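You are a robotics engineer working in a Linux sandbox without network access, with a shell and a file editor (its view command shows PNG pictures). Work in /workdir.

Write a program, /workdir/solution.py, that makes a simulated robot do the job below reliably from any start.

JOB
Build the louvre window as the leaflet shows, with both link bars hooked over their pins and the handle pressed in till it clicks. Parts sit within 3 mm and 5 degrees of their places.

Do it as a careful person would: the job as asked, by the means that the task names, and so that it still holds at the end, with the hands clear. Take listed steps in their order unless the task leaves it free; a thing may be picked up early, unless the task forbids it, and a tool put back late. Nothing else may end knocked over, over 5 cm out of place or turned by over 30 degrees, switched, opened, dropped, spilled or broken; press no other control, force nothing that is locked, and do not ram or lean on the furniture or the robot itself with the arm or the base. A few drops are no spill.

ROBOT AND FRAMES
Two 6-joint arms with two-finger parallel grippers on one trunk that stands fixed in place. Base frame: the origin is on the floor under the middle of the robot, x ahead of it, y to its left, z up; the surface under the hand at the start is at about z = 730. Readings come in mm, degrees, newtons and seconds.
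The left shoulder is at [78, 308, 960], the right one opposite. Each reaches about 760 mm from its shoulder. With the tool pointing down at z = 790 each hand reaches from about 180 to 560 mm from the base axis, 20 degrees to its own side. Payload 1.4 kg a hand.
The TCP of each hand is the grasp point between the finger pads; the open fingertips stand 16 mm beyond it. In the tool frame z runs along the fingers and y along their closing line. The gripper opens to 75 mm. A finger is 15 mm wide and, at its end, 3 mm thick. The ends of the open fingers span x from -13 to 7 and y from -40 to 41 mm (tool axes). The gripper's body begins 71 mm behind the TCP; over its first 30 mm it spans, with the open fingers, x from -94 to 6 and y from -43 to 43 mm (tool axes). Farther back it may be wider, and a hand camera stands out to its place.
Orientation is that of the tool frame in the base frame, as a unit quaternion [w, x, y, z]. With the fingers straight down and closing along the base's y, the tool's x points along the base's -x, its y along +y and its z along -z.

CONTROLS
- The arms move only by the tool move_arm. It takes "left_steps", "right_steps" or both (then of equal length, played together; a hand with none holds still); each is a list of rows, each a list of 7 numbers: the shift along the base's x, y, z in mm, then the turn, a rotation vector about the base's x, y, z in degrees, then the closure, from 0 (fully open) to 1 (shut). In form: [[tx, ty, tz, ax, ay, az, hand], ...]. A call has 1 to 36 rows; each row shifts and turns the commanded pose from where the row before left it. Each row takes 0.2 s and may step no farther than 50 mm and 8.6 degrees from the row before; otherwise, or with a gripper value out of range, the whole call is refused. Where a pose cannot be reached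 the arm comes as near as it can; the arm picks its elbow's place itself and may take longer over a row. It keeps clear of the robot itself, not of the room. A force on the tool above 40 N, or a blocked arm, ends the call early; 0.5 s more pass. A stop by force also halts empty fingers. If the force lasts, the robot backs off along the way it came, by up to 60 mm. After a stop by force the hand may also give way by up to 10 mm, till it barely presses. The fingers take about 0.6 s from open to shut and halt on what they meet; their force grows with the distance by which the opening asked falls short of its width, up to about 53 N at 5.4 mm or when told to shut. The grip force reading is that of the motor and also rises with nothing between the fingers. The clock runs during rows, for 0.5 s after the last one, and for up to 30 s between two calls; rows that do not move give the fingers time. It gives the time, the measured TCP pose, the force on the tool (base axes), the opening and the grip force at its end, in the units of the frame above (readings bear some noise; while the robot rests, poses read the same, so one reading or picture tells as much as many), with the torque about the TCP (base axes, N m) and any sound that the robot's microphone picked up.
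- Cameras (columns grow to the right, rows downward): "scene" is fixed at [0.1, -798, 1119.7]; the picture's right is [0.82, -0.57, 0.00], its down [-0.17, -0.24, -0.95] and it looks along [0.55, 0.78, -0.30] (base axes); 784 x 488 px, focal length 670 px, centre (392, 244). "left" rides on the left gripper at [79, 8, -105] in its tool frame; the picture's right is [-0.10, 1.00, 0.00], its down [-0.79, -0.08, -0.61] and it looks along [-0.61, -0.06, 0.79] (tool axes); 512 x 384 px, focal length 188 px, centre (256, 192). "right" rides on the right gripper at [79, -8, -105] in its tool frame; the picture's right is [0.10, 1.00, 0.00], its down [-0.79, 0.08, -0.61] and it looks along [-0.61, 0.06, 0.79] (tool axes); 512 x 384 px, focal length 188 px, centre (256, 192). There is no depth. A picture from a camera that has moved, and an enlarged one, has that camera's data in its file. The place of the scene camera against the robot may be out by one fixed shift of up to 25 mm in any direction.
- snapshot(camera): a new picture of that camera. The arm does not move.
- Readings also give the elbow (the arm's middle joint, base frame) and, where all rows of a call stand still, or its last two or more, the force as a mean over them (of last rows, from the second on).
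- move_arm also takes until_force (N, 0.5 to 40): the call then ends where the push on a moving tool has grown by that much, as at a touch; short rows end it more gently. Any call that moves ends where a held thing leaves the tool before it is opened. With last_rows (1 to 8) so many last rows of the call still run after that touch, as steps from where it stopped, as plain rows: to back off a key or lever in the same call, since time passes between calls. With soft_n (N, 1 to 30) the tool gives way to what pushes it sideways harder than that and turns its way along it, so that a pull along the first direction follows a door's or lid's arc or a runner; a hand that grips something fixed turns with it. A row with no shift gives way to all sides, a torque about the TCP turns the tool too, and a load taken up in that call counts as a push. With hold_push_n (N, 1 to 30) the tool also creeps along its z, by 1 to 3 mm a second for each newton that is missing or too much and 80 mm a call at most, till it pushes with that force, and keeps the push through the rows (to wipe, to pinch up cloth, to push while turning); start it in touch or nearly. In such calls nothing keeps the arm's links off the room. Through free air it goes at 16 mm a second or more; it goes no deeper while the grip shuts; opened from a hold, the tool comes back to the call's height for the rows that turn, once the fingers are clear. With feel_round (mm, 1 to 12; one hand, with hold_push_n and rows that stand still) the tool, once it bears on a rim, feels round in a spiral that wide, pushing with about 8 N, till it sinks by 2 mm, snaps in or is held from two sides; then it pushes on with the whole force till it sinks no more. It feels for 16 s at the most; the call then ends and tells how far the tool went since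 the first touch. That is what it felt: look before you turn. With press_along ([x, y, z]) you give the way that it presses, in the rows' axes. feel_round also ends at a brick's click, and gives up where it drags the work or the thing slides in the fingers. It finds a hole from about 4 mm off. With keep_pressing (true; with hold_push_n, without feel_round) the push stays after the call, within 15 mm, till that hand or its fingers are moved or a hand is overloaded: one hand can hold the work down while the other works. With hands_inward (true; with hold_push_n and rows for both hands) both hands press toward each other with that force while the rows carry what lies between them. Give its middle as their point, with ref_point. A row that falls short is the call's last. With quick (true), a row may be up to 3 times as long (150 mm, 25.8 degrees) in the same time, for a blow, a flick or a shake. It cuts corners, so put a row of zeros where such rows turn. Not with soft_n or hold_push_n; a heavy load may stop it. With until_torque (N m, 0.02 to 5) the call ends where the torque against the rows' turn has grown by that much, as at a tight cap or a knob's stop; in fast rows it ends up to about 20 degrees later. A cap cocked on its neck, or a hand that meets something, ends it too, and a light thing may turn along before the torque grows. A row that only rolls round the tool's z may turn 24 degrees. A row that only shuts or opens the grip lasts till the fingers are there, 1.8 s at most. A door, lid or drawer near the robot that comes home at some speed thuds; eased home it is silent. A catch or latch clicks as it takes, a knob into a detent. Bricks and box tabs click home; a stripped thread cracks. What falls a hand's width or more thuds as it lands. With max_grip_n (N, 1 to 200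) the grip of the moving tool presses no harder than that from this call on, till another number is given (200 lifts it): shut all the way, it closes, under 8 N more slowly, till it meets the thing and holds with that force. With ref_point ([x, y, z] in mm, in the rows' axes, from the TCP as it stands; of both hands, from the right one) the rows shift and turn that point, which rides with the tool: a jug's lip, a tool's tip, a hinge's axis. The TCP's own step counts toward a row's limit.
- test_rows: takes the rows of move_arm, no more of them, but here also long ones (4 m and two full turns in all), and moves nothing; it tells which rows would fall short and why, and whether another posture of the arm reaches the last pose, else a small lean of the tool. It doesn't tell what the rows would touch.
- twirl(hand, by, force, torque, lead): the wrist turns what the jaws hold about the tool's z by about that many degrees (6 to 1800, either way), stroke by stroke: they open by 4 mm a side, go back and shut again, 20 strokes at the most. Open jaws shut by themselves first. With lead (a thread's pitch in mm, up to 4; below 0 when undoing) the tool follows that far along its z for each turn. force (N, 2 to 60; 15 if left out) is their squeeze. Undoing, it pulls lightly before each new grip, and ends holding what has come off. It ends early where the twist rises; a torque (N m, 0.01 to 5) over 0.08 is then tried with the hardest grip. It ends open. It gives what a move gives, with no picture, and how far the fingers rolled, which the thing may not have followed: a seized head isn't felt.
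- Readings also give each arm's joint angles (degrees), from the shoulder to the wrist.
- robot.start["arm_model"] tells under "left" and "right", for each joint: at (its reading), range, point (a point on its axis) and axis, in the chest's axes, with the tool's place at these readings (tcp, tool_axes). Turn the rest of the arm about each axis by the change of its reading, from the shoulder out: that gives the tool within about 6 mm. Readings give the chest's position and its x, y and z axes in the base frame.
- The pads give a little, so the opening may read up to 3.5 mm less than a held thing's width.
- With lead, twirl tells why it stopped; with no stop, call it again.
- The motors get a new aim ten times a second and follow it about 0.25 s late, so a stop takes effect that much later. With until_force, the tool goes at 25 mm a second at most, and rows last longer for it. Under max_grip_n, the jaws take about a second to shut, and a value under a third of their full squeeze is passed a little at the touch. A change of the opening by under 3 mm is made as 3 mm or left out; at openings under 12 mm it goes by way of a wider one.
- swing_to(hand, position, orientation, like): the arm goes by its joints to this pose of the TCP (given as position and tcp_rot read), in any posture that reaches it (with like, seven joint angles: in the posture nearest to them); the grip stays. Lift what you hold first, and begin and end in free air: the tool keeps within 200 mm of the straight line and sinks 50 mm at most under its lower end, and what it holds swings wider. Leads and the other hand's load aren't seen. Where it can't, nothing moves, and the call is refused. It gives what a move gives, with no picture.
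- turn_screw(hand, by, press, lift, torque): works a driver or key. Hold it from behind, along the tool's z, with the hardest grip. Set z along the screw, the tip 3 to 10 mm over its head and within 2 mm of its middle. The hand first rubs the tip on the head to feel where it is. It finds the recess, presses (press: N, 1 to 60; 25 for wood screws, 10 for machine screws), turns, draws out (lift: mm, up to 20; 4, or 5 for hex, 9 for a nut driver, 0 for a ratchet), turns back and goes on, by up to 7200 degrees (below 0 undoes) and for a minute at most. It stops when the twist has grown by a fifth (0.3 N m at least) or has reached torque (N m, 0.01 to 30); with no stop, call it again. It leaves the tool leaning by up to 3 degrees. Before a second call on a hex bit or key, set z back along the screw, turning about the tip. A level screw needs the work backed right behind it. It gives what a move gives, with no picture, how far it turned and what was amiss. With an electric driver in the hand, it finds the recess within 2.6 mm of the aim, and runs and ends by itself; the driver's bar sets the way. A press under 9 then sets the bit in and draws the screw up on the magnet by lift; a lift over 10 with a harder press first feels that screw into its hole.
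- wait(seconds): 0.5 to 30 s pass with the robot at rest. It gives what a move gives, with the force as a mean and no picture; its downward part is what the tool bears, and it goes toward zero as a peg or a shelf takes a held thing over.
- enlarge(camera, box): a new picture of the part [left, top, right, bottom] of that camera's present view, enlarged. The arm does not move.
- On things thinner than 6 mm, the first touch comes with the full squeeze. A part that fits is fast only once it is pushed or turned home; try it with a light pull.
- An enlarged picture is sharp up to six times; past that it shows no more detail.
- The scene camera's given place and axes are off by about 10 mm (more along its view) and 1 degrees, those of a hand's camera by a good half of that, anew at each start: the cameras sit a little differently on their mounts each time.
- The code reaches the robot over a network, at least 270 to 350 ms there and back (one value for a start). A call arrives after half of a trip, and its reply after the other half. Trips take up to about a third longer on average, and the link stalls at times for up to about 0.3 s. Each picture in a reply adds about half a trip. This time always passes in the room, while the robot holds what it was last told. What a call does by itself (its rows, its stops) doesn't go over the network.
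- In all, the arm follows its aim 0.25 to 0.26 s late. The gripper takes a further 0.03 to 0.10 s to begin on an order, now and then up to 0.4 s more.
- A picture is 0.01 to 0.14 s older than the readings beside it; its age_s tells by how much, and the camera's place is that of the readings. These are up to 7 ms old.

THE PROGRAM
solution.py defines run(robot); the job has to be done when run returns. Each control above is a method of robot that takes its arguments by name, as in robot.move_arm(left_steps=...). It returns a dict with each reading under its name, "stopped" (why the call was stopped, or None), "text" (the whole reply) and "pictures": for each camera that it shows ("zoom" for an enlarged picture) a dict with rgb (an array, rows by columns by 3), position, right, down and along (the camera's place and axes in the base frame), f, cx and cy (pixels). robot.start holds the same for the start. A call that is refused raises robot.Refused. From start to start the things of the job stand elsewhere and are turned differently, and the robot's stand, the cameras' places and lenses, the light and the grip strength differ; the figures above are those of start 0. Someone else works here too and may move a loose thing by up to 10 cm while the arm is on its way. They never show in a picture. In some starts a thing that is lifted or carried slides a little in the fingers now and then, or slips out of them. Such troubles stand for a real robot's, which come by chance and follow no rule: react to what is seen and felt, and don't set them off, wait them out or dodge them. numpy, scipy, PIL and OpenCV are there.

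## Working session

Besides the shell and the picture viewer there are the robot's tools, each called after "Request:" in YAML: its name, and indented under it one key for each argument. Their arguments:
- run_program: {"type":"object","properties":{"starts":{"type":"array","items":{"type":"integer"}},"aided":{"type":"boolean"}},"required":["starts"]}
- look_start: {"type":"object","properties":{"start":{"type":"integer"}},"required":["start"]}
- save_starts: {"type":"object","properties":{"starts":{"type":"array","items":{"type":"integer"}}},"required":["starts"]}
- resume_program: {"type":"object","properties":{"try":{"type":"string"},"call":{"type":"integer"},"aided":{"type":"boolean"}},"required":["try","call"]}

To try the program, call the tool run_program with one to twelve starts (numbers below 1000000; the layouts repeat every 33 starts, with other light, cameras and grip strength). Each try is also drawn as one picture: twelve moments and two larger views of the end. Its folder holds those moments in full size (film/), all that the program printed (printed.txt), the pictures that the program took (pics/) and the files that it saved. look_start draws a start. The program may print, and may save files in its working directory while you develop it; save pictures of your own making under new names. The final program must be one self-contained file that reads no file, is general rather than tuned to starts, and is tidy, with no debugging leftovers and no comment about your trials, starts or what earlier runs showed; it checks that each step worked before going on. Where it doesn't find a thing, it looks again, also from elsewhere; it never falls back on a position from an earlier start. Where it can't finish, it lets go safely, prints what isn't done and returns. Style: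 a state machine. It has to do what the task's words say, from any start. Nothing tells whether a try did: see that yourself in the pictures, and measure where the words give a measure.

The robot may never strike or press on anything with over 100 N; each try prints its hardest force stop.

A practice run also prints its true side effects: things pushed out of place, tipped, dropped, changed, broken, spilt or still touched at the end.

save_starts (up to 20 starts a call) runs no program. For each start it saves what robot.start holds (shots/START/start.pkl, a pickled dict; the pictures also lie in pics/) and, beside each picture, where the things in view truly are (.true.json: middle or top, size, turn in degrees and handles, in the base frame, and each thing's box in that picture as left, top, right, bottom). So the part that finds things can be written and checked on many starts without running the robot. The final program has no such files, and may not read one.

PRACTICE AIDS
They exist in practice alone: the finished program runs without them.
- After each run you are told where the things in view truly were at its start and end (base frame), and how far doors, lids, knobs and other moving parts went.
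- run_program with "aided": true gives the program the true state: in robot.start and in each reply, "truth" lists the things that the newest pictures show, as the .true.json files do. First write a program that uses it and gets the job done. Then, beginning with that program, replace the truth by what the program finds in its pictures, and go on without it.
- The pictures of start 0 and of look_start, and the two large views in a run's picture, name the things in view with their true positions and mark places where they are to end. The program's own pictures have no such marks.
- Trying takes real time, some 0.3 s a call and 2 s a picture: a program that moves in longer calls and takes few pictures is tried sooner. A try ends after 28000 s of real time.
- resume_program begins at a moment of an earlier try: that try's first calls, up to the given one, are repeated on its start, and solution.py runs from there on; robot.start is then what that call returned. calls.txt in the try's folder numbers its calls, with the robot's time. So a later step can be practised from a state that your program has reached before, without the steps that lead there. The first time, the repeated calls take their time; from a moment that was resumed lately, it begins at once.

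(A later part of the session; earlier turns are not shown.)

```bash
cd /workdir && cat src/g_plans.py src/b_models.py
```

```text
# ---------------------------------------------------------------- grasps and plans

FINGERTIP, BACK_OFF = 16.0, 48.0
HANDOVER_COST, DRAG_COST = 120.0, 300.0
SWAY = np.array([(x, y, 1.5, 0) for x in (-3.5, 3.5) for y in (-3.5, 3.5)])
PAD = np.array([0.0, 0.0, 9.0])
CLOSING = {"x": turn("z", 90) @ turn("x", 180), "y": turn("x", 180), "z": turn("x", 90)}
Pinch = collections.namedtuple("Pinch", "centre axis width angles beyond cost roll", defaults=[8])


class Kind:
    """A kind of part: its shape, the turns that leave it the same, and the ways to hold it.

    A pinch has the pads close on a point along an axis, from several angles, with the tips so far beyond the point;
    they may meet the part askew by up to roll, and so scoop up the edge of one that lies flat.
    The part comes out of its rack by lift. It is measured at rise above its seat, and its tips begin to go in at
    entry above it; it is pressed home with one of the forces (N) after the other. Its twins are poses that look much
    like it. It counts as seen where pictures bear out the share sure of its outline.
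    """

    def __init__(self, name, shape, symmetries, pinches, lift, rise, entry, tips, forces=(7, 12), twins=(), sure=SURE):
        self.name, self.shape, self.symmetries = name, shape, np.reshape(symmetries, (-1, 4, 4))
        self.lift, self.rise, self.entry, self.tips = lift, rise, entry, np.array(tips, float)
        self.forces, self.twins, self.sure = forces, twins, sure
        rows = [(S @ shift(*pinch.centre) @ CLOSING[pinch.axis] @ turn("y", angle) @ turn("z", flip)
                 @ shift(0, 0, pinch.beyond - FINGERTIP), pinch.width, pinch.cost, pinch.roll)
                for pinch in pinches for S in self.symmetries for angle in pinch.angles for flip in (0, 180)]
        grasps, widths, costs, rolls = map(np.array, zip(*rows))
        keep = np.zeros(len(rows), bool)
        keep[np.unique(grasps.round(2).reshape(-1, 16) + 0.0, axis=0, return_index=True)[1]] = True
        keep &= Thing(shape, np.eye(4)).clearance(carry(grasps, hand_balls(widths + 2))) > 0
        self.grasps, self.widths, self.costs, self.rolls = grasps[keep], widths[keep], costs[keep], rolls[keep]

    def pairs(self):
        """For each two grasps, the cost of having both on the part at once."""
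        return np.array([self.beside(grasp) for grasp in self.grasps])

    def beside(self, grasp):
        """For each grasp, the cost of taking it while another hand has this one."""
        room = hand_room(carry(inv(grasp) @ self.grasps, hand_balls(self.widths + 16)))
        facing = self.grasps[:, :3, 2] @ grasp[:3, 2]
        return np.where((room > 3) & (facing < 0.55), 8 * np.maximum(14 - room, 0) + 20 * np.maximum(facing, 0), np.inf)


@functools.cache
def hand_field():
    """Distances from a hand with any opening up to 50 mm, on a grid of 4 mm in the tool's axes."""
    balls = hand_balls(np.array([8, 30, 50])).reshape(-1, 4)
    points = block(*(np.arange(-a, b, 4) for a, b in ((140, 148), (100, 104), (240, 60))))
    return np.concatenate([(cdist(some, balls[:, :3]) - balls[:, 3]).min(1)
                           for some in np.array_split(points, 40)]).reshape(72, 51, 75)


def hand_room(balls):
    """The least distance from a hand to each set of balls, which are given in its tool's axes."""
    cells = np.clip(((balls[..., :3] + [140, 100, 240]) / 4).round().astype(int), 0, [71, 50, 74])
    outside = norm(balls[..., :3] + [140, 100, 240] - 4 * cells)
    inside = hand_field()[cells[..., 0], cells[..., 1], cells[..., 2]].clip(0)
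    return (np.hypot(inside, outside) - balls[..., 3]).min(-1)


AROUND, ABOVE = range(0, 360, 15), range(-60, 61, 12)
CLIPS = Kind("clip", CLIP, np.eye(4), [
    Pinch((0, 0, 36), "x", 32.5, AROUND, 7, 0), Pinch((0, 0, 27), "x", 32.5, AROUND, 7, 12),
    Pinch((0, 0, 44), "x", 32.5, AROUND, 7, 12),
    Pinch((-1, 0, PIN_Z), "x", 30.5, AROUND, 7, 25), Pinch((-7, 0, 60), "x", 19, AROUND, 7, 25),
    Pinch((-7, 0, 5), "x", 19, AROUND, 7, 25),
    Pinch((-7, 0, 77), "y", 12, range(-108, 109, 12), 9, 0), Pinch((10, 0, 34), "y", 16, range(0, 360, 30), 7, 10),
    Pinch((-7, 0, 6), "y", 12, range(135, 286, 15), 7, 10)], lift=30, rise=58, entry=26, tips=[(12, 0, 14)],
    twins=[shift(x, 0, 45) @ turn(axis, 180) @ shift(-x, 0, -45) for axis, x in (("x", 0), ("y", -7), ("z", -7))])
SLATS = Kind("slat", SLAT, turn("z", [[0], [180]]) @ shift(0, 0, 50) @ turn("x", [0, 180]) @ shift(0, 0, -50), [
    Pinch((0, 0, 82), "y", 5, ABOVE, 14, 0), Pinch((35, 0, 82), "y", 5, ABOVE, 14, 25),
    Pinch((70, 0, 82), "y", 5, ABOVE, 14, 70), Pinch((86, 0, 50), "y", 5, (-120, -90, -60, 60, 90, 120), 14, 80),
    *(Pinch((x, 0, 89), "y", 5, (-40, -20, 0, 20, 40), 7, 70 + x, 40) for x in (0, 30, 60, 85)),
    *(Pinch((94, 0, z), "y", 5, range(50, 131, 20), 7, 150, 40) for z in (50, 78))],
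    lift=50, rise=108, entry=86, tips=[(-105, 0, 0), (105, 0, 0)])
BARS = Kind("link bar", BAR, turn("z", [0, 180]), [
    Pinch((44, 0, 18), "y", 4, ABOVE, 6, 0), Pinch((32, 0, 18), "y", 4, ABOVE, 6, 5),
    Pinch((56, 0, 18), "y", 4, ABOVE, 6, 12), Pinch((0, 0, 14), "y", 4, range(0, 360, 30), 7, 0),
    Pinch((0, 0, 12), "z", 24, range(-30, 211, 30), 2, 30)],
    lift=25, rise=46, entry=19, tips=[(-SOCKET_PITCH, 0, 0), (SOCKET_PITCH, 0, 0)], sure=0.48)
HANDLES = Kind("handle", HANDLE, turn("z", np.arange(0, 360, 20)), [
    Pinch((0, 0, 62), "y", 17, range(0, 121, 15), 9, 0), Pinch((0, 0, 20), "y", 8, (90, 120, 150, 180), 5, 20)],
    lift=28, rise=36, entry=BUSH_TOP - HANDLE_Z, tips=[(0, 0, 0)], forces=(22, 28, 34, 34), sure=0.5)

Step = collections.namedtuple("Step", "kind seat name")
STEPS = (
    [Step(CLIPS, shift(side * JAMB, y, 5) @ turn("z", 90 - 90 * side), f"a clip in the jamb {word} the bush")
     for side, word in ((-1, "without"), (1, "with")) for y in (SOCKET_PITCH, 0, -SOCKET_PITCH)]
    + [Step(SLATS, shift(0, y, 9), "a slat") for y in (SOCKET_PITCH, 0, -SOCKET_PITCH)]
    + [Step(BARS, shift(side * BAR_X, 0, PIN_Z + 8 - NOTCH_TOP) @ turn("z", 90), "a link bar") for side in (-1, 1)]
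    + [Step(HANDLES, shift(*BUSH, HANDLE_Z), "the handle")])
Pick = collections.namedtuple("Pick", "cost arm part grasp width opening")
Drag = collections.namedtuple("Drag", "cost arm part tool motion")


class Planner(Scene):
    """Chooses grasps, and the hands that a part goes through on the way to its seat."""

    def strain(self, arm, q):
        """The cost of postures near the joints' limits; the first axis runs over the poses of one movement."""
        return np.nan_to_num(70 * np.exp(-arm.room(q).min(0) / 6), nan=np.inf)

    def placings(self, arm, step, grasps, widths, skip=()):
        """The cost of seating the part with each grasp, in each of its equal poses."""
        seats = self.frame.T @ step.seat @ step.kind.symmetries
        tools, widths = seats @ grasps[:, None], np.repeat(widths[:, None], len(seats), 1)
        lean = np.degrees(np.arccos(np.clip(-tools[..., 2, 2], -1, 1)))
        lifts = shift(0, 0, np.array([0, 0.5, 1]) * step.kind.rise)[:, None, None]
        q = arm.ik(np.concatenate([lifts @ tools, [tools @ shift(0, 0, -35)]]), margin=0)
        costs = self.strain(arm, q) + lean ** 2 / 40 + np.where(lean > 66, np.inf, 0)
        if step.kind is CLIPS:
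            costs += 15 * (grasps[:, 0, 0] < 0)[:, None]
        if step.kind is HANDLES:
            costs[costs > np.sort(costs, 1)[:, 1:2]] = np.inf
        open_ = np.isfinite(costs)
        q = q[:, open_]
        balls = arm.balls(q, widths[open_] + 10)
        pressing = q[0] + arm.yielding(q[0], -step.kind.forces[-2] * UP, arm.fk(q[0])[..., :3, 3])
        room = np.min([self.clearance(balls, skip, 6).min(0), arm.own_room(q, balls).min(0), 3 * arm.room(pressing),
                       arm.own_room(pressing, arm.balls(pressing, widths[open_])) - 3], 0)
        costs[open_] += np.where(room > 0.5, 6 * np.maximum(6 - room, 0), np.inf)
        costs[open_] += 8 * np.maximum(np.abs(pressing - q[0]).max(1) - 11, 0)
        return costs

    def urgent(self, step):
        """The parts that go first: those over the frame or the seat, and those that were lost outside their rack."""
        shape = step.kind.shape
        seat = Thing(shape, self.frame.T @ step.seat)
        racks = [thing.centre[:2] for thing in self.things if thing.shape is RACKS.get(shape)]
        return [part for part in self.loose(shape) if seat.clearance(part.balls) < 10
                or np.abs(put(inv(self.frame.T), part.balls[:, :3])[:, :2]).max(1).min() < JAMB
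                or racks and not part.merit and norm(racks - part.centre[:2]).min() > 25]

    def prospects(self, step):
        """For each arm and grasp, the cost of getting the part seated from there, with up to three handovers."""
        kind, skip = step.kind, self.urgent(step)
        values = {arm: self.placings(arm, step, kind.grasps, kind.widths, skip).min(1) + kind.costs
                  for arm in self.arms}
        for _ in range(3):
            passed = {arm: (kind.pairs + values[self.other(arm)]).min(1) for arm in self.arms}
            values = {arm: np.minimum(values[arm], HANDOVER_COST + kind.costs + passed[arm]) for arm in self.arms}
        return values

    def pickings(self, arm, kind, part, values):
        """The best way for the arm to pick the part up, given what each grasp is worth afterwards; or None.

        It shuns ways on which the frame hides the part from the hand's camera.
        """
        index, roll, lift = grid(np.flatnonzero(np.isfinite(values)), np.arange(-40, 41, 8), (0, 2, 4))
        index, roll, lift = (each[np.abs(roll) <= kind.rolls[index.astype(int)]] for each in (index, roll, lift))
        index, scoop = index.astype(int), np.maximum(np.abs(roll) - 8, 0)
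        tools = shift(0, 0, lift) @ part.T @ kind.grasps[index] @ shift(*PAD) @ turn("x", roll) @ shift(*-PAD)
        hanging = put(tools @ inv(kind.grasps[index]), part.shape.corners)[..., 2].min(1)
        rise = kind.lift + np.maximum(part.corners[:, 2].min() - hanging, 0) * (scoop > 0)
        away = [tools @ shift(0, 0, -back) for back in (0, 14, BACK_OFF)]
        q = arm.ik(np.array([*away, shift(0, 0, rise) @ tools]), margin=0)
        costs = values[index] + self.strain(arm, q) + 30 * (1 + tools[:, 2, 2]) + 1.2 * np.abs(roll) + 9 * lift
        costs += scoop + self.random.uniform(0, 25 * part.failures, len(costs))
        best = np.flatnonzero(np.isfinite(costs) & (tools[:, 2, 2] < 0))
        best = best[np.argsort(costs[best])[:500]]
        index, tools, q, costs = index[best], tools[best], q[:, best], costs[best]
        eyes = (tools @ shift(0, 0, -BACK_OFF) @ arm.mount())[:, None, :3, 3]
        costs += 300 * (self.frame.distance(np.linspace(part.corners, eyes, 30)[2:]).min(0) < 0).mean(1)
        widths, soft, picks = kind.widths[index] + 0.4 * scoop[best], self.loose(CLIP), []
        for margin, cost in ((12, 0), (7, 12), (4, 35)) if len(best) else ():
            balls = arm.balls(q[[0, 0, 1, 2]], widths + 2 * margin * np.array([[0], [1], [1], [1]]))
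            hard = self.clearance(balls, [part, *soft], 0).min(0)
            beside = self.apart(balls[1] + SWAY[:, None, None], [part, *soft], 0).min(0)
            others = np.min([np.full(len(best), 30)]
                            + [thing.clearance(balls, 4).min(0) for thing in soft if thing is not part], 0)
            total = costs + cost - 28 * beside + 14 * np.maximum(4 - others, 0)
            total[(hard < -1.2) | (others < -2.5) | (arm.own_room(q[[0, 0, 1, 2]], balls).min(0) < 0)] = np.inf
            k = total.argmin()
            if np.isfinite(total[k]):
                picks.append(Pick(total[k], arm, part, inv(part.T) @ tools[k], kind.widths[index[k]],
                                  widths[k] + 2 * margin))
        return min(picks, key=lambda pick: pick.cost, default=None)

    def burden(self, part):
        """The cost of taking a part that others lie on, or that was hard to make out or to pick."""
        raised = np.array([part.balls + [0, 0, h, 0] for h in (0, 6, 14, 24)])
        rooms = [thing.clearance(raised) for thing in self.loose(part.shape) if thing is not part]
        covered = sum(room[1:].min() < min(room[0] - 1.5, -1) for room in rooms)
        return 150 * covered + 400 * max(SURE + 0.08 - part.merit, 0) + 60 * part.failures

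    def choose(self, step, parts):
        """The best pick for a step among these parts, or a drag that makes a better one possible; or None."""
        def cost(plan):
            return plan.cost + self.burden(plan.part) if plan else np.inf

        values, pairs = self.prospects(step), list(itertools.product(self.arms, parts))
        plans = [self.pickings(arm, step.kind, part, values[arm]) for arm, part in pairs]
        dbg.log("picks", [(p.arm.side, p.part.centre.round(), int(p.cost), int(self.burden(p.part))) for p in plans if p])  #DEV
        if step.kind is not SLATS and all(not plan or plan.cost > values[plan.arm].min() + DRAG_COST for plan in plans):
            plans += [self.plan_drag(arm, step.kind, part, values[arm]) for arm, part in pairs]
            dbg.log("drags", [(p.arm.side, p.part.centre.round(), int(p.cost), gap(p.motion @ p.tool, p.tool)[[0, 1, 5]]) for p in plans[len(pairs):] if p])  #DEV
        return min(plans, key=cost, default=None)

    def comfort(self, arm, balls, skip):
        """The cost of leaving a part's balls at places where they are hemmed in or hard to reach."""
        x, y, _ = np.moveaxis(balls[..., :3].mean(-2), -1, 0)
        far = np.hypot(x - arm.base()[0, 3], y - arm.base()[1, 3]) - 480
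        return 4 * (35 - self.apart(balls, skip, 35)) + np.maximum([far, 300 - x, (-400 - y) / 2], 0).sum(0)

    def hardship(self, arm, kind, part, values, motions):
        """Roughly what it would cost to pick a part up after each of these motions over the table."""
        tools = part.T @ kind.grasps
        index = np.flatnonzero((tools[:, 2, 2] < -0.75) & (np.abs(tools[:, 2, 1]) < 0.3))
        tools = shift(0, 0, 8) @ motions[:, None] @ tools[index]
        costs = values[index] + self.strain(arm, arm.ik(np.array([tools, tools @ shift(0, 0, -BACK_OFF)])))
        near = np.nonzero(np.isfinite(costs))
        hands = carry(tools[near], hand_balls(kind.widths[index[near[1]]] + 20)[:, ::3])
        costs[near] += 25 * (6 - self.apart(hands, [part], 6))
        return costs.min(1, initial=700)

    def drags(self, arm, kind, part, values):
        """Paths along which a part can be dragged, and what each costs till it is picked, further drags included."""
        x, y, spin = grid(np.arange(-175, 176, 25), np.arange(-175, 176, 25), np.arange(-75, 76, 25))
        steps, marks = np.c_[x, y, 0 * x, np.outer(spin, UP)], np.c_[x, y, spin]
        paths = nudge(np.eye(4), np.multiply.outer(np.linspace(0, 1, 9), steps), part.centre)
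        swept = carry(paths[1:], part.balls[::len(part.balls) // 40 + 1] + [0, 0, 1.5, 0])
        bumps = 40 * np.maximum(-self.apart(swept, [part, *self.loose(CLIP)], 1), 0)
        places = 0.4 * self.comfort(arm, swept[-1], [part]) + bumps[-1]
        direct = later = places + self.hardship(arm, kind, part, values, paths[-1])
        hops = cdist(marks, marks)
        hops = np.where(hops < 40, 0.25 * hops + 0.2 * places, np.inf)
        for _ in range(12):
            later = np.minimum(later, (hops + later).min(1))
        costs = np.minimum(direct, later + DRAG_COST / 2) + bumps.max(0) + 0.3 * norm(marks * [1, 1, 1.5])
        return paths[:, norm(marks) > 0], costs[norm(marks) > 0]

    def plan_drag(self, arm, kind, part, values, count=12000):
        """The best way to drag and turn a part into the open, with the shut fingertips on top of it; or None."""
        balls = part.balls[self.random.integers(len(part.balls), size=count)]
        fingers = np.c_[self.random.normal(size=(count, 2)) * self.random.uniform(0, 1.5, (count, 1)), -np.ones(count)]
        tips = heading(fingers, self.random.normal(size=(count, 3)), balls[:, :3] + balls[:, 3:] * UP)
        tools = tips @ shift(0, 0, -FINGERTIP)
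        q = arm.ik(shift(0, 0, [[35], [3]]) @ tools)
        able = np.flatnonzero(np.isfinite(q[..., 0]).all(0))[:1000]
        hand, light = arm.balls(q[:, able], 0.0), [part, *self.loose(CLIP)]
        able = able[np.minimum(self.clearance(hand, light, 3) - 2, self.apart(hand, most=1)).min(0) > 0]
        if not len(able):
            return None
        paths, efforts = self.drags(arm, kind, part, values)
        efforts += self.random.uniform(0, 30 * part.failures, len(efforts))
        some = np.argsort(efforts)[(600 * self.random.random(count) ** 3).astype(int)]
        able = self.random.choice(able, count)
        paths, tools = paths[::2, some], tools[able]
        q = arm.ik(shift(0, 0, 3) @ paths @ tools)
        costs = efforts[some] + self.strain(arm, q) + 80 * (1 + tools[:, 2, 2]) + norm(balls[able, :3] - part.centre)
        for k in np.argsort(costs)[:min(500, np.isfinite(costs).sum())]:
            hand = arm.balls(q[:, k], 0.0)
            if min(self.clearance(hand, light).min() - 2, arm.own_room(q[:, k], hand).min() - 8) > 0:
                return Drag(costs[k] + DRAG_COST / 2, arm, part, tools[k], paths[-1, k])
        return None

    def plan_lay_down(self, arm, count=40000):
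        """A tool pose at which the held part touches a free part of the table and lies as low as it can."""
        part = arm.held
        parts = pose(Rotation.random(count, self.random).as_matrix()) @ shift(*-part.shape.centre)
        balls = carry(parts, part.shape.balls[::len(part.shape.balls) // 40 + 1])
        heights = -(balls[..., 2] - balls[..., 3]).min(1)
        x, y = self.random.uniform([300, -480], [620, 480], (count, 2)).T
        tools = shift(x, y, TABLE + heights) @ parts @ inv(arm.grip)
        q = arm.ik(shift(0, 0, [[0], [45]]) @ tools)
        hand = carry(tools, hand_balls(arm.width + 16)[::6])
        costs = self.strain(arm, q) + 4 * heights
        costs[(hand[..., 2] - hand[..., 3]).min(1) <= TABLE + 3] = np.inf
        best = np.argsort(costs)[:min(600, np.isfinite(costs).sum())]
        costs = costs[best] + self.comfort(arm, carry(tools[best] @ arm.grip, part.shape.balls), [])
        for k in best[np.argsort(costs)]:
            hand = self.balls(arm, q[:, k], arm.width + 16, load=False)
            if min(self.clearance(hand).min(), arm.own_room(q[:, k], hand).min()) > 2:
                return tools[k]
        raise Setback("there is no free place on the table")

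    def meeting(self, giver, kind, grasp, width):
        """Joint angles at which the other hand can come in to this grasp on the giver's part, with their cost."""
        taker, count = self.other(giver), 30000
        axes = Rotation.random(count, self.random).as_matrix()
        places = self.random.uniform([250, -170, TABLE + 130], [480, 200, TABLE + 300], (count, 3))
        parts = pose(axes, places) @ shift(*-kind.shape.centre)
        parts = parts[np.isfinite(giver.ik(parts @ inv(giver.grip), margin=6)[:, 0])]
        ways = shift(0, 0, [[0], [-BACK_OFF]])
        gives, takes = giver.ik(parts @ inv(giver.grip) @ ways, margin=6), taker.ik(parts @ grasp @ ways, margin=6)
        costs = (self.strain(giver, gives) + self.strain(taker, takes) + 0.2 * (parts[:, 2, 3] - TABLE)
                 + 0.2 * (norm(gives[0] - giver.q) + norm(takes[0] - Calibration.USUAL)))
        for k in np.argsort(costs)[:min(60, np.isfinite(costs).sum())]:
            one, two = self.balls(giver, gives[:, k]), taker.balls(takes[:, k], width + 24)
            links = sum(map(len, LINK_BALLS))
            apart = min(between(one[0, :links], two[0]), between(two[0, :links], one[0]))
            rooms = [self.clearance(one).min(), self.clearance(two).min(), apart - 10, between(one[0], two[1]) + 12,
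                     giver.own_room(gives[:, k], one).min() + 20, taker.own_room(takes[:, k], two).min() + 20]
            if min(rooms) > 25:
                return costs[k], gives[0, k], takes[1, k]
        return None

    def plan_handover(self, giver, step):
        """The other hand's grasp, its width, and the joint angles of both arms as that hand comes in."""
        kind, plans = step.kind, []
        costs = kind.beside(inv(giver.grip)) + self.prospects(step)[self.other(giver)]
        for tried, k in enumerate(np.argsort(costs)[:min(24, np.isfinite(costs).sum())]):
            if plans and tried >= 5:
                break
            meeting = self.meeting(giver, kind, kind.grasps[k], kind.widths[k])
            if meeting:
                plans.append((costs[k] + meeting[0], kind.grasps[k], kind.widths[k], *meeting[1:]))
        if not plans:
            raise Setback(f"the {kind.name} can't be passed to the other hand")
        return min(plans, key=lambda plan: plan[0])[1:]
# ---------------------------------------------------------------- the parts, each in its own axes

JAMB, SOCKET_X, SOCKET_PITCH, FRAME_TOP = 107.0, 119.0, 88.0, 45.0
BUSH, BUSH_TOP = (139.0, -44.0), 62.0
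PIN_Z, NOTCH_TOP, BAR_X, HANDLE_Z, BOSS = 76.0, 17.0, 115.3, 45.7, (92.0, 0.0)


def loop(x, y, z):
    return [(x[0], y[0], z), (x[1], y[0], z), (x[1], y[1], z), (x[0], y[1], z), (x[0], y[0], z)], UP


def frame_shape():
    """Origin on the table under its middle, +x toward the jamb with the bush."""
    solids = [block((s * 128, s * 150), (-153, 153), (2, FRAME_TOP)) for s in (-1, 1)]
    solids += [block((-128, 128), (s * 135, s * 153), (2, FRAME_TOP)) for s in (-1, 1)]
    solids += [block((s * 110, s * 128), (-135, 135), (4, FRAME_TOP)) for s in (-1, 1)]
    solids += [rod("z", BUSH, [(FRAME_TOP, 9.5), (BUSH_TOP, 9.5)])]
    lines = [loop((x - 4, x + 4), (y - 8, y + 8), FRAME_TOP)
             for x in (-SOCKET_X, SOCKET_X) for y in (-SOCKET_PITCH, 0, SOCKET_PITCH)]
    lines += [([(s * 128, -135, FRAME_TOP), (s * 128, 135, FRAME_TOP)], UP) for s in (-1, 1)]
    hole = rod("z", BUSH, [(BUSH_TOP, 5)], 12)
    shape = Shape(solids, 8, lines + [(np.vstack([hole, hole[:1]]), UP)])
    shape.weight[(shape.solid < 0) & (np.abs(np.abs(shape.points[:, 0]) - SOCKET_X) < 5)] = 4
    shape.weight[shape.points[:, 2] < 5] = 0.4
    return shape


def frame_marks():
    """Pairs of spots at the height of the frame's top, the first lighter than the second, with their weights."""
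    rows = [(x, y + side, x, y, 4) for x in (-SOCKET_X, SOCKET_X) for y in (-SOCKET_PITCH, 0, SOCKET_PITCH)
            for side in (-22, 22)]
    for s, t in itertools.product((-1, 1), np.linspace(-1, 1, 8)):
        rows += [(s * 143, t * 140, s * 157, t * 140, 1), (s * 117, t * 115, s * 103, t * 115, 1),
                 (t * 140, s * 146, t * 140, s * 160, 1), (t * 95, s * 142, t * 95, s * 128, 1)]
    rows = np.array(rows, float)
    return np.c_[np.vstack([rows[:, :2], rows[:, 2:4]]), np.full(2 * len(rows), FRAME_TOP)], rows[:, 4]


def clip_shape():
    """Origin at the foot, z up the channel, +x toward the tongue and the pin."""
    solids = [block((-16.5, 2.5), (s * 3, s * 6), (3.5, 84)) for s in (-1, 1)]
    solids += [np.vstack([block((-16.5, 2.5), (s * 3, s * 6), [84]), block((-16.5, 2.5), (s * 5.5, s * 6), [90])])
               for s in (-1, 1)]
    solids += [block((-0.5, 2.5), (-3, 3), (3.5, 90)), block((-16.5, 2.5), (-6, 6), (0, 3.5)),
               block((2.5, 16), (-8, 8), (40, 50)),
               np.vstack([block((8, 16), (-8, 8), (18, 40)), block((10, 14), (-6, 6), [14])]),
               *(rod("x", (0, PIN_Z), [(a, r), (b, r)], 16) for a, b, r in ((2.5, 5, 5), (5, 11.5, 3), (11.5, 14, 5)))]
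    boxes = [block((-16.5, 2.5), (-6, 6), (0, 90)), block((2.5, 16), (-8, 8), (14, 50)),
             block((2.5, 14), (-5, 5), (71, 81))]
    balls = [beads((x, 0, 5), (x, 0, 85), 6.3) for x in (-11, -3)] + [beads((9, 0, 20), (9, 0, 43), 8.5), (9, 0, 76, 6)]
    spots = np.vstack([block((-12, -2), [0], np.linspace(5, 85, 8)), block([12], [0], (22, 33, 45))])
    return Shape(solids, 3, boxes=boxes, balls=np.vstack(balls), colour="dark", spots=spots)


def slat_shape():
    """Origin in the middle of the lower edge, x along it."""
    x, z = grid(np.linspace(-101, 101, 25), np.linspace(4, 96, 12))
    return Shape([block((-105.5, 105.5), (-2.5, 2.5), (0, 100))], 6, balls=np.c_[x, 0 * x, z, 0 * x + 4],
                 colour="green", spots=block(np.linspace(-100, 100, 9), [0], (30, 65, 99)), load=2.5)


def bar_shape(colour, heights):
    """Origin in the middle of the notched edge, x along it; it shows a colour at these heights."""
    stops = np.array([-111.2, -SOCKET_PITCH, 0, SOCKET_PITCH, 111.2])
    teeth = [np.vstack([block((a + 3.2, b - 3.2), (-2, 2), (4.5, NOTCH_TOP)), block((a + 6, b - 6), (-1, 1), [0])])
             for a, b in zip(stops[:-1], stops[1:])]
    balls = np.vstack([beads((-105, 0, z), (105, 0, z), 3.5, 7) for z in (3.5, 12, 20.5)])
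    back, whole = block((-108, 108), (-2, 2), (NOTCH_TOP, 24)), block((-108, 108), (-2, 2), (0, 24))
    return Shape([back, *teeth], 4, boxes=[whole], balls=balls, colour=colour,
                 spots=block(np.linspace(-105, 105, 22 // len(heights)), [0], heights), load=0.5)


def handle_shape():
    """Origin at the end of the shank, z toward the grip."""
    solids = [rod("z", (0, 0), rings) for rings in ([(0, 4), (35, 4)], [(35, 4.5), (41, 8), (70, 8.8), (79, 6)])]
    balls = np.vstack([beads((0, 0, 4), (0, 0, 36), 4.2), beads((0, 0, 44), (0, 0, 71), 9)])
    return Shape(solids, 3, balls=balls, colour="dark", spots=block((-3, 3), (-3, 3), (43, 53, 63, 74)))


def tray_shape():
    """Origin on the table, x toward the boss that holds the handle."""
    spots = list(itertools.product((-90, -30, 30), (-32, 32)))
    pockets = [block((x - 11.5, x + 11.5), (y - 14, y + 14), (6, 18)) for x, y in spots]
    return Shape([block((-108, 115), (-50, 50), (0, 6)), *pockets, rod("z", BOSS, [(6, 12), (22, 12)])], 5,
                 [loop((x - 6.5, x + 6.5), (y - 9.5, y + 9.5), 18) for x, y in spots],
                 colour="orange", spots=block(np.linspace(-100, 107, 8), (-43, 0, 43), [6]))


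def leaflet_shape():
    """A board that leans back; origin in the middle of its foot, x away from the reader."""
    x, y = grid(np.linspace(8, 124, 5), np.linspace(-196, 196, 8))
    steps = [block((z / 2, 195), (-210, 210), (z, z + 14)) for z in range(0, 255, 14)]
    return Shape([np.vstack([block((0, 2), (-210, 210), [0]), block((132, 134), (-210, 210), [265])])], 10,
                 boxes=steps, colour="pale", spots=np.c_[x, y, 2 * x])


CLIP, SLAT, HANDLE, TRAY = clip_shape(), slat_shape(), handle_shape(), tray_shape()
BAR, FALLEN_BAR = bar_shape("gleaming", [24]), bar_shape("grey", (7, 18))
FRAME, LEAFLET = frame_shape(), leaflet_shape()
RACKS = {BAR: Shape([block((x - 10, x + 10), (-20, 20), (0, 17)) for x in (-45, 45)], 20),
         SLAT: Shape([block((x - 14, x + 14), (-28, 28), (0, 40)) for x in (-65, 65)], 20)}
FRAME_MARKS, FRAME_WEIGHTS = frame_marks()
```

```bash
cd /workdir && cat tmp/d5.py tmp/c78.py tmp/dcase.py; cat tmp/fe.py; cat dev/replay.py; sed -n '/class Shape/,$p' src/a_geometry.py
```

```text
sys_=__import__('sys'); sys_.path.insert(0,'tmp')
from dcase import *
ims=[]
for run,st,c in SLATCASES:
    J,views,shape,low,high,limit=case(run,st); t=time.time()
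    q=dbg.log; dbg.log=lambda *a:0
    J.find_strays(views,shape,low,high,3); dbg.log=q
    new=[f for f in J.loose(SLAT) if abs(f.T[2,1])>0.1]
    print('##',run,st,c,[(f.centre.round(),f.T[2,:3].round(2),round(float(f.merit),2)) for f in new],'%.1f'%(time.time()-t),flush=True)
    ims+= [dbg.draw(v,[Outline(v,f) for f in new],0.75) for v in views]
dbg.show(ims,6)
sys_=__import__('sys'); sys_.path.insert(0,'tmp')
from fe import *
import replay,pickle
def c78(names,side):
    S,X,Y=scene(22,2); arm=getattr(S,side); views=[]
    for n in names:
        p=replay.pic(f'runs/036_start1078/pics/{n}_zoom.png'); C=camera_pose(p)
        q=arm.ik((C@inv(arm.mount()))[None],margin=-5)[0]
        v=View(p,arm,arm.balls(q,57. if side=='right' else 0.)[-len(hand_balls(0.)):]); v.T=C
        slips=S.random.normal(size=(6000,6))*[15,15,12,4,4,4]
        v.T=S.frame.T@inv(S.match_frame(v,nudge(S.frame.T,slips,v.eye)))@v.T
        o=register(v,[S.frame]+[t for t in S.seated() if t.shape is CLIP],2*CAMERA_DOUBT,S.random,S.solids()); print(n,support(o),gap(v.T,C))
        v.truth=[]; views.append(v)
    return S,views
if __name__=='__main__':
    S,a=c78((390,392,394),'right'); S2,b=c78((403,405,407),'left')
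    for v in a+b: v.arm=None
    pickle.dump([[vars(v) for v in vs] for vs in (a,b)],open('tmp/c78.pkl','wb'))
    dbg.show([dbg.draw(v,[Outline(v,t) for t in [S.frame]+S.seated()],1.2,mask=True) for v in a+b],3)
import sys,pickle,glob,os,re,time
sys.path.insert(0,'dev'); from S import *; import S as SS, replay; dbg.G=vars(SS)
SS._Job=SS.Job
BARCASES=[('033_start1030','045_searching',(622,-305,735)),('033_start1030','075_searching',(622,-305,735)),('033_start1031','049_searching',(497,-129,777)),
 ('034_start1030','044_searching',(548,-247,743)),('034_start1030','062_searching',(548,-247,743)),('034_start1031','048_searching',(502,-197,777)),('034_start1031','072_searching',(502,-197,777)),('034_start1031','060_searching',(502,-197,777)),('034_start1031','099_searching',(502,-197,777))]
SLATCASES=[('033_start1040','047_searching',(440,130,766)),('033_start1041','046_searching',(421,23,761)),('033_start1042','044_searching',(285,64,758)),('034_start1040','048_searching',(446,129,766)),('034_start1040','060_searching',(446,129,766)),('034_start1041','044_searching',(498,272,803)),('034_start1041','064_searching',(499,298,767)),('034_start1042','044_searching',(286,61,757)),('034_start1042','056_searching',(286,61,757))]
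def case(run,st):
    J=replay.job(SS,run,st); got=[]
    J.find_strays=lambda *a: got.append(a)
    J.missing=lambda s:1
    J.searching(); del J.find_strays
    return (J,*got[0])
import sys,time,os; sys.path.insert(0,'dev')
from S import *; import S as SS, world
dbg.G=vars(SS); dbg.log=lambda *a:0
def scene(k,n):
    S=world.build(vars(SS),k,'Job'); S.frame.merit=1; S.surveyed=True
    X,Y=S.loose(SLAT)[0].T[:2,3]
    S.things=[t for t in S.things if t.shape not in (CLIP,SLAT)]
    for st in STEPS[:6+n]:
        t=Thing(st.kind.shape,S.frame.T@st.seat); t.seat=st.seat; S.things.append(t)
    S.steps=list(STEPS[6+n:]); return S,X,Y
def flat(c,yaw,roll=0,pitch=0): return shift(*c)@turn('z',yaw)@turn('y',pitch)@turn('x',90+roll)@shift(0,0,-50)
def poses(k,rng):
    for name in 'ACED':
        S,X,Y=scene(k,2 if name in 'AE' else 0); F=S.frame.T; fy=np.degrees(np.arctan2(F[1,0],F[0,0]))
        if name=='A': T=flat([X+rng.uniform(-30,30),Y-rng.uniform(0,110),767],rng.uniform(-15,15))
        if name=='C': T=flat(put(F,np.array([rng.uniform(-20,20),rng.choice([-44,44]),98.])),fy+rng.uniform(-15,15))
        if name=='E': T=F@flat([rng.uniform(-15,15),-38,107],rng.uniform(-10,10),10)
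        if name=='D': T=flat([X+rng.uniform(-30,30),Y+70,735],rng.uniform(-25,25))
        yield name,S,T
if __name__=='__main__':
  rng=np.random.default_rng(0)
  for k in map(int,sys.argv[1:]):
    for name,S,T in poses(k,rng):
        part=Thing(SLAT,T); out=[]
        for arm in S.arms:
            index,roll=grid(np.arange(len(SLATS.grasps)),np.arange(-48,49,8)); index=index.astype(int)
            tools=T@SLATS.grasps[index]@shift(0,0,-12)@shift(0,0,6)@turn('x',roll)@shift(0,0,-6)
            q=arm.ik(np.array([tools,tools@shift(0,0,-14),tools@shift(0,0,-BACK_OFF),shift(0,0,50)@tools]),margin=1)
            ok=np.flatnonzero(np.isfinite(q).all((0,2)))
            if len(ok):
                b=arm.balls(q[:3,ok],27.)
                ok=ok[(S.clearance(b).min(0)>0)&(arm.own_room(q[:3,ok],b).min(0)>0)]
            out.append({int(r):int((np.abs(roll[ok])==r).sum()) for r in np.unique(np.abs(roll[ok]))})
        print(k,name,part.centre.round(),out,flush=True)
"""replays the recorded replies of a run: job=replay.job(SS,run); job.calibrating(); job.surveying()"""
import re,json,glob,ast,numpy as np,cv2,os,pickle
def pic(path):
    d=json.load(open(path[:-4]+'.json')); d['rgb']=cv2.imread(path)[...,::-1].copy(); return d
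def blocks(run):
    out=[]; P=[p for p in sorted(glob.glob(f'/workdir/runs/{run}/pics/*.png'),key=lambda p:int(os.path.basename(p).split('_')[0])) if '/000_' not in p]
    for b in open(f'/workdir/runs/{run}/replies.txt').read().split('== ')[1:]:
        h,*ls=b.splitlines(); n,m=int(h.split()[0]),h.split()[1]; r={'text':'\n'.join(ls),'stopped':None,'n':n,'method':m}
        for l in ls:
            k,_,v=l.partition(': ')
            try: r[k]=ast.literal_eval(v)
            except Exception: pass
        if m!='move_arm':
            p=P.pop(0); r['pic']=p
        out.append(r)
    return out
class Mock:
    Refused=KeyError
    def __init__(s,run):
        s.B=blocks(run); s.k=0
    def next(s,**a):
        r=dict(s.B[s.k]); s.k+=1
        if 'pic' in r: r['pictures']={os.path.basename(r['pic']).split('_')[1][:-4]:pic(r['pic'])}
        return r
    move_arm=snapshot=enlarge=next
def job(SS,run,st='000_calibrating'):
    rb=Mock(run); SS.dbg.G=vars(SS); J,_,rb.k=SS.dbg.load(f'/workdir/runs/{run}/st/{st}.pkl',vars(SS),rb); rb.k or J.forget(); SS.dbg.VIEWS.clear()
    def travel(*a):
        while rb.B[rb.k]['method']=='move_arm': J.call('move_arm')
    J.visit=travel; J.travel=travel
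    def look(arm,points=None,margin=12):
        r=J.call('snapshot'); v=SS.View(list(r['pictures'].values())[0],arm,np.vstack([J.balls(e,load=False) for e in J.arms])); SS.dbg.seen(v); return v
    J.look=look
    return J
class Shape:
    """A body made of convex solids, with points along its edges and along lines drawn on its faces.

    Boxes and balls stand for it where clearances are reckoned; its spots show its colour from any side; load is
    what it weighs (N).
    """

    def __init__(self, solids, spacing, lines=(), boxes=None, balls=None, colour=None, spots=None, load=0.0):
        self.solids, self.balls = [np.asarray(corners, float) for corners in solids], balls
        self.colour, self.spots, self.load = colour, spots, load
        self.boxes = np.array([[np.min(c, 0), np.max(c, 0)] for c in boxes or self.solids])
        self.corners = block(*np.c_[self.boxes[:, 0].min(0), self.boxes[:, 1].max(0)])
        self.centre = self.corners.mean(0)
        self.radius = norm(np.vstack(self.solids) - self.centre).max()
        self.planes, rows = [], []
        for k, corners in enumerate(self.solids):
            hull = ConvexHull(corners)
            faces = hull.equations
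            self.planes.append(faces[np.unique(faces.round(5), axis=0, return_index=True)[1]])
            for i, (triangle, neighbours) in enumerate(zip(hull.simplices, hull.neighbors)):
                for corner, j in enumerate(neighbours):
                    cosine = faces[i, :3] @ faces[j, :3]
                    if j > i and cosine < 0.99999:
                        a, b = corners[np.delete(triangle, corner)]
                        rows += self.along(a, b, spacing, faces[i, :3], faces[j, :3], cosine > 0.9, k)
        for line, normal in lines:
            for a, b in zip(line[:-1], line[1:]):
                rows += self.along(np.array(a, float), np.array(b, float), spacing / 2, normal, normal, False, -1)
        rows = np.array(rows)
        points, one, two = rows[:, :3], rows[:, 6:9], rows[:, 9:12]
        buried = self.holds(points + 0.05 * unit(one + two))
        for a, b in ((one, two), (two, one)):
            beside = points + 0.2 * unit(b - a * np.sum(a * b, 1, keepdims=True))
            buried |= self.holds(beside - 0.004 * a) & ~self.holds(beside + 0.004 * a) & (rows[:, 13] >= 0)
        rows = rows[~buried]
        self.points, self.tangents, self.normals = rows[:, :3], rows[:, 3:6], rows[:, 6:12].reshape(-1, 2, 3)
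        self.round, self.solid, self.length = rows[:, 12] > 0, rows[:, 13].astype(int), rows[:, 14]
        self.weight = np.ones(len(rows))

    @staticmethod
    def along(a, b, spacing, one, two, is_round, solid):
        length = norm(b - a)
        n = max(1, round(length / spacing))
        return [[*(a + (b - a) * (i + 0.5) / n), *unit(b - a), *one, *two, is_round, solid, length / n]
                for i in range(n)]

    def holds(self, points):
        return np.any([(points @ E[:, :3].T + E[:, 3] < 0).all(1) for E in self.planes], 0)

    def hides(self, eye, points):
        """Which of the points the body hides from the eye."""
        hidden, rays = np.zeros(len(points), bool), points - eye
        end = 1 - 0.3 / norm(rays)
        for E in self.planes:
            slope = rays @ E[:, :3].T
            t = -(E[:, :3] @ eye + E[:, 3] + 0.02) / np.where(np.abs(slope) < 1e-9, 1e-9, slope)
            hidden |= np.where(slope < 0, t, 0).max(1, initial=0) < np.minimum(np.where(slope < 0, 9, t).min(1), end)
        return hidden

    def seen(self, eye):
        """The edge points that the eye sees, and which of them lie on a rim."""
        facing = np.einsum("nj,nkj->nk", eye - self.points, self.normals) > 0
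        rim = facing[:, 0] != facing[:, 1]
        index = np.flatnonzero(np.where(self.round, rim, facing.any(1)))
        index = index[~self.hides(eye, self.points[index])]
        return index, rim[index]

    def aspects(self):
        """For each direction: points on the edges seen from there, the way across each, and if it is outermost."""
        rows = []
        for direction in DIRECTIONS:
            eye = self.centre + direction * max(250, 2 * self.radius)
            index, _ = self.seen(eye)
            points, rays = self.points[index], unit(self.points[index] - eye)
            across = np.cross(self.tangents[index], rays)
            length = self.length[index] * norm(across)
            across = unit(across) * np.where(np.sum(across * self.normals[index].sum(1), 1) < 0, -1, 1)[:, None]
            outer = ~self.hides(eye, points + 2 * across + 0.5 * self.radius * rays)
            way = np.cumsum(length * np.where(outer, 1, 0.4))
            rows.append(np.c_[points, across, outer][np.searchsorted(way, np.linspace(0, way[-1], 145)[1::2])])
        return np.array(rows, np.float32)


class Thing:
    """A shape at a pose. A part notes how well it was seen, its failures, and its place in the frame once seated."""

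    def __init__(self, shape, T):
        self.shape, self.T, self.merit, self.failures, self.seat = shape, T, 0.0, 0, None

    @property
    def centre(self):
        return put(self.T, self.shape.centre)

    @property
    def balls(self):
        return carry(self.T, self.shape.balls)

    @property
    def corners(self):
        return put(self.T, self.shape.corners)

    def distance(self, points):
        """How far the points lie outside the thing's boxes."""
        local, least = np.moveaxis(put(inv(self.T), points), -1, 0).astype(np.float32, order="C"), np.inf
        for low, high in self.shape.boxes.astype(np.float32):
            x, y, z = (np.maximum(a - along, along - b) for a, along, b in zip(low, local, high))
            outside = np.sqrt(np.maximum(x, 0) ** 2 + np.maximum(y, 0) ** 2 + np.maximum(z, 0) ** 2)
            least = np.minimum(least, outside + np.minimum(np.maximum(np.maximum(x, y), z), 0))
        return least

    def clearance(self, balls, most=30.0):
        """The least distance to each set of balls, up to a bound."""
        flat, corners = balls.reshape(-1, 4), self.corners
        near = np.flatnonzero(flat[:, 2] - flat[:, 3] < corners[:, 2].max() + most)
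        for k in (1, 0):
            near = near[np.abs(flat[near, k] - corners[:, k].mean()) < np.ptp(corners[:, k]) / 2 + flat[near, 3] + most]
        room = np.full(balls.shape[:-2], most, float)
        np.minimum.at(room.reshape(-1), near // balls.shape[-2], self.distance(flat[near, :3]) - flat[near, 3])
        return room
```

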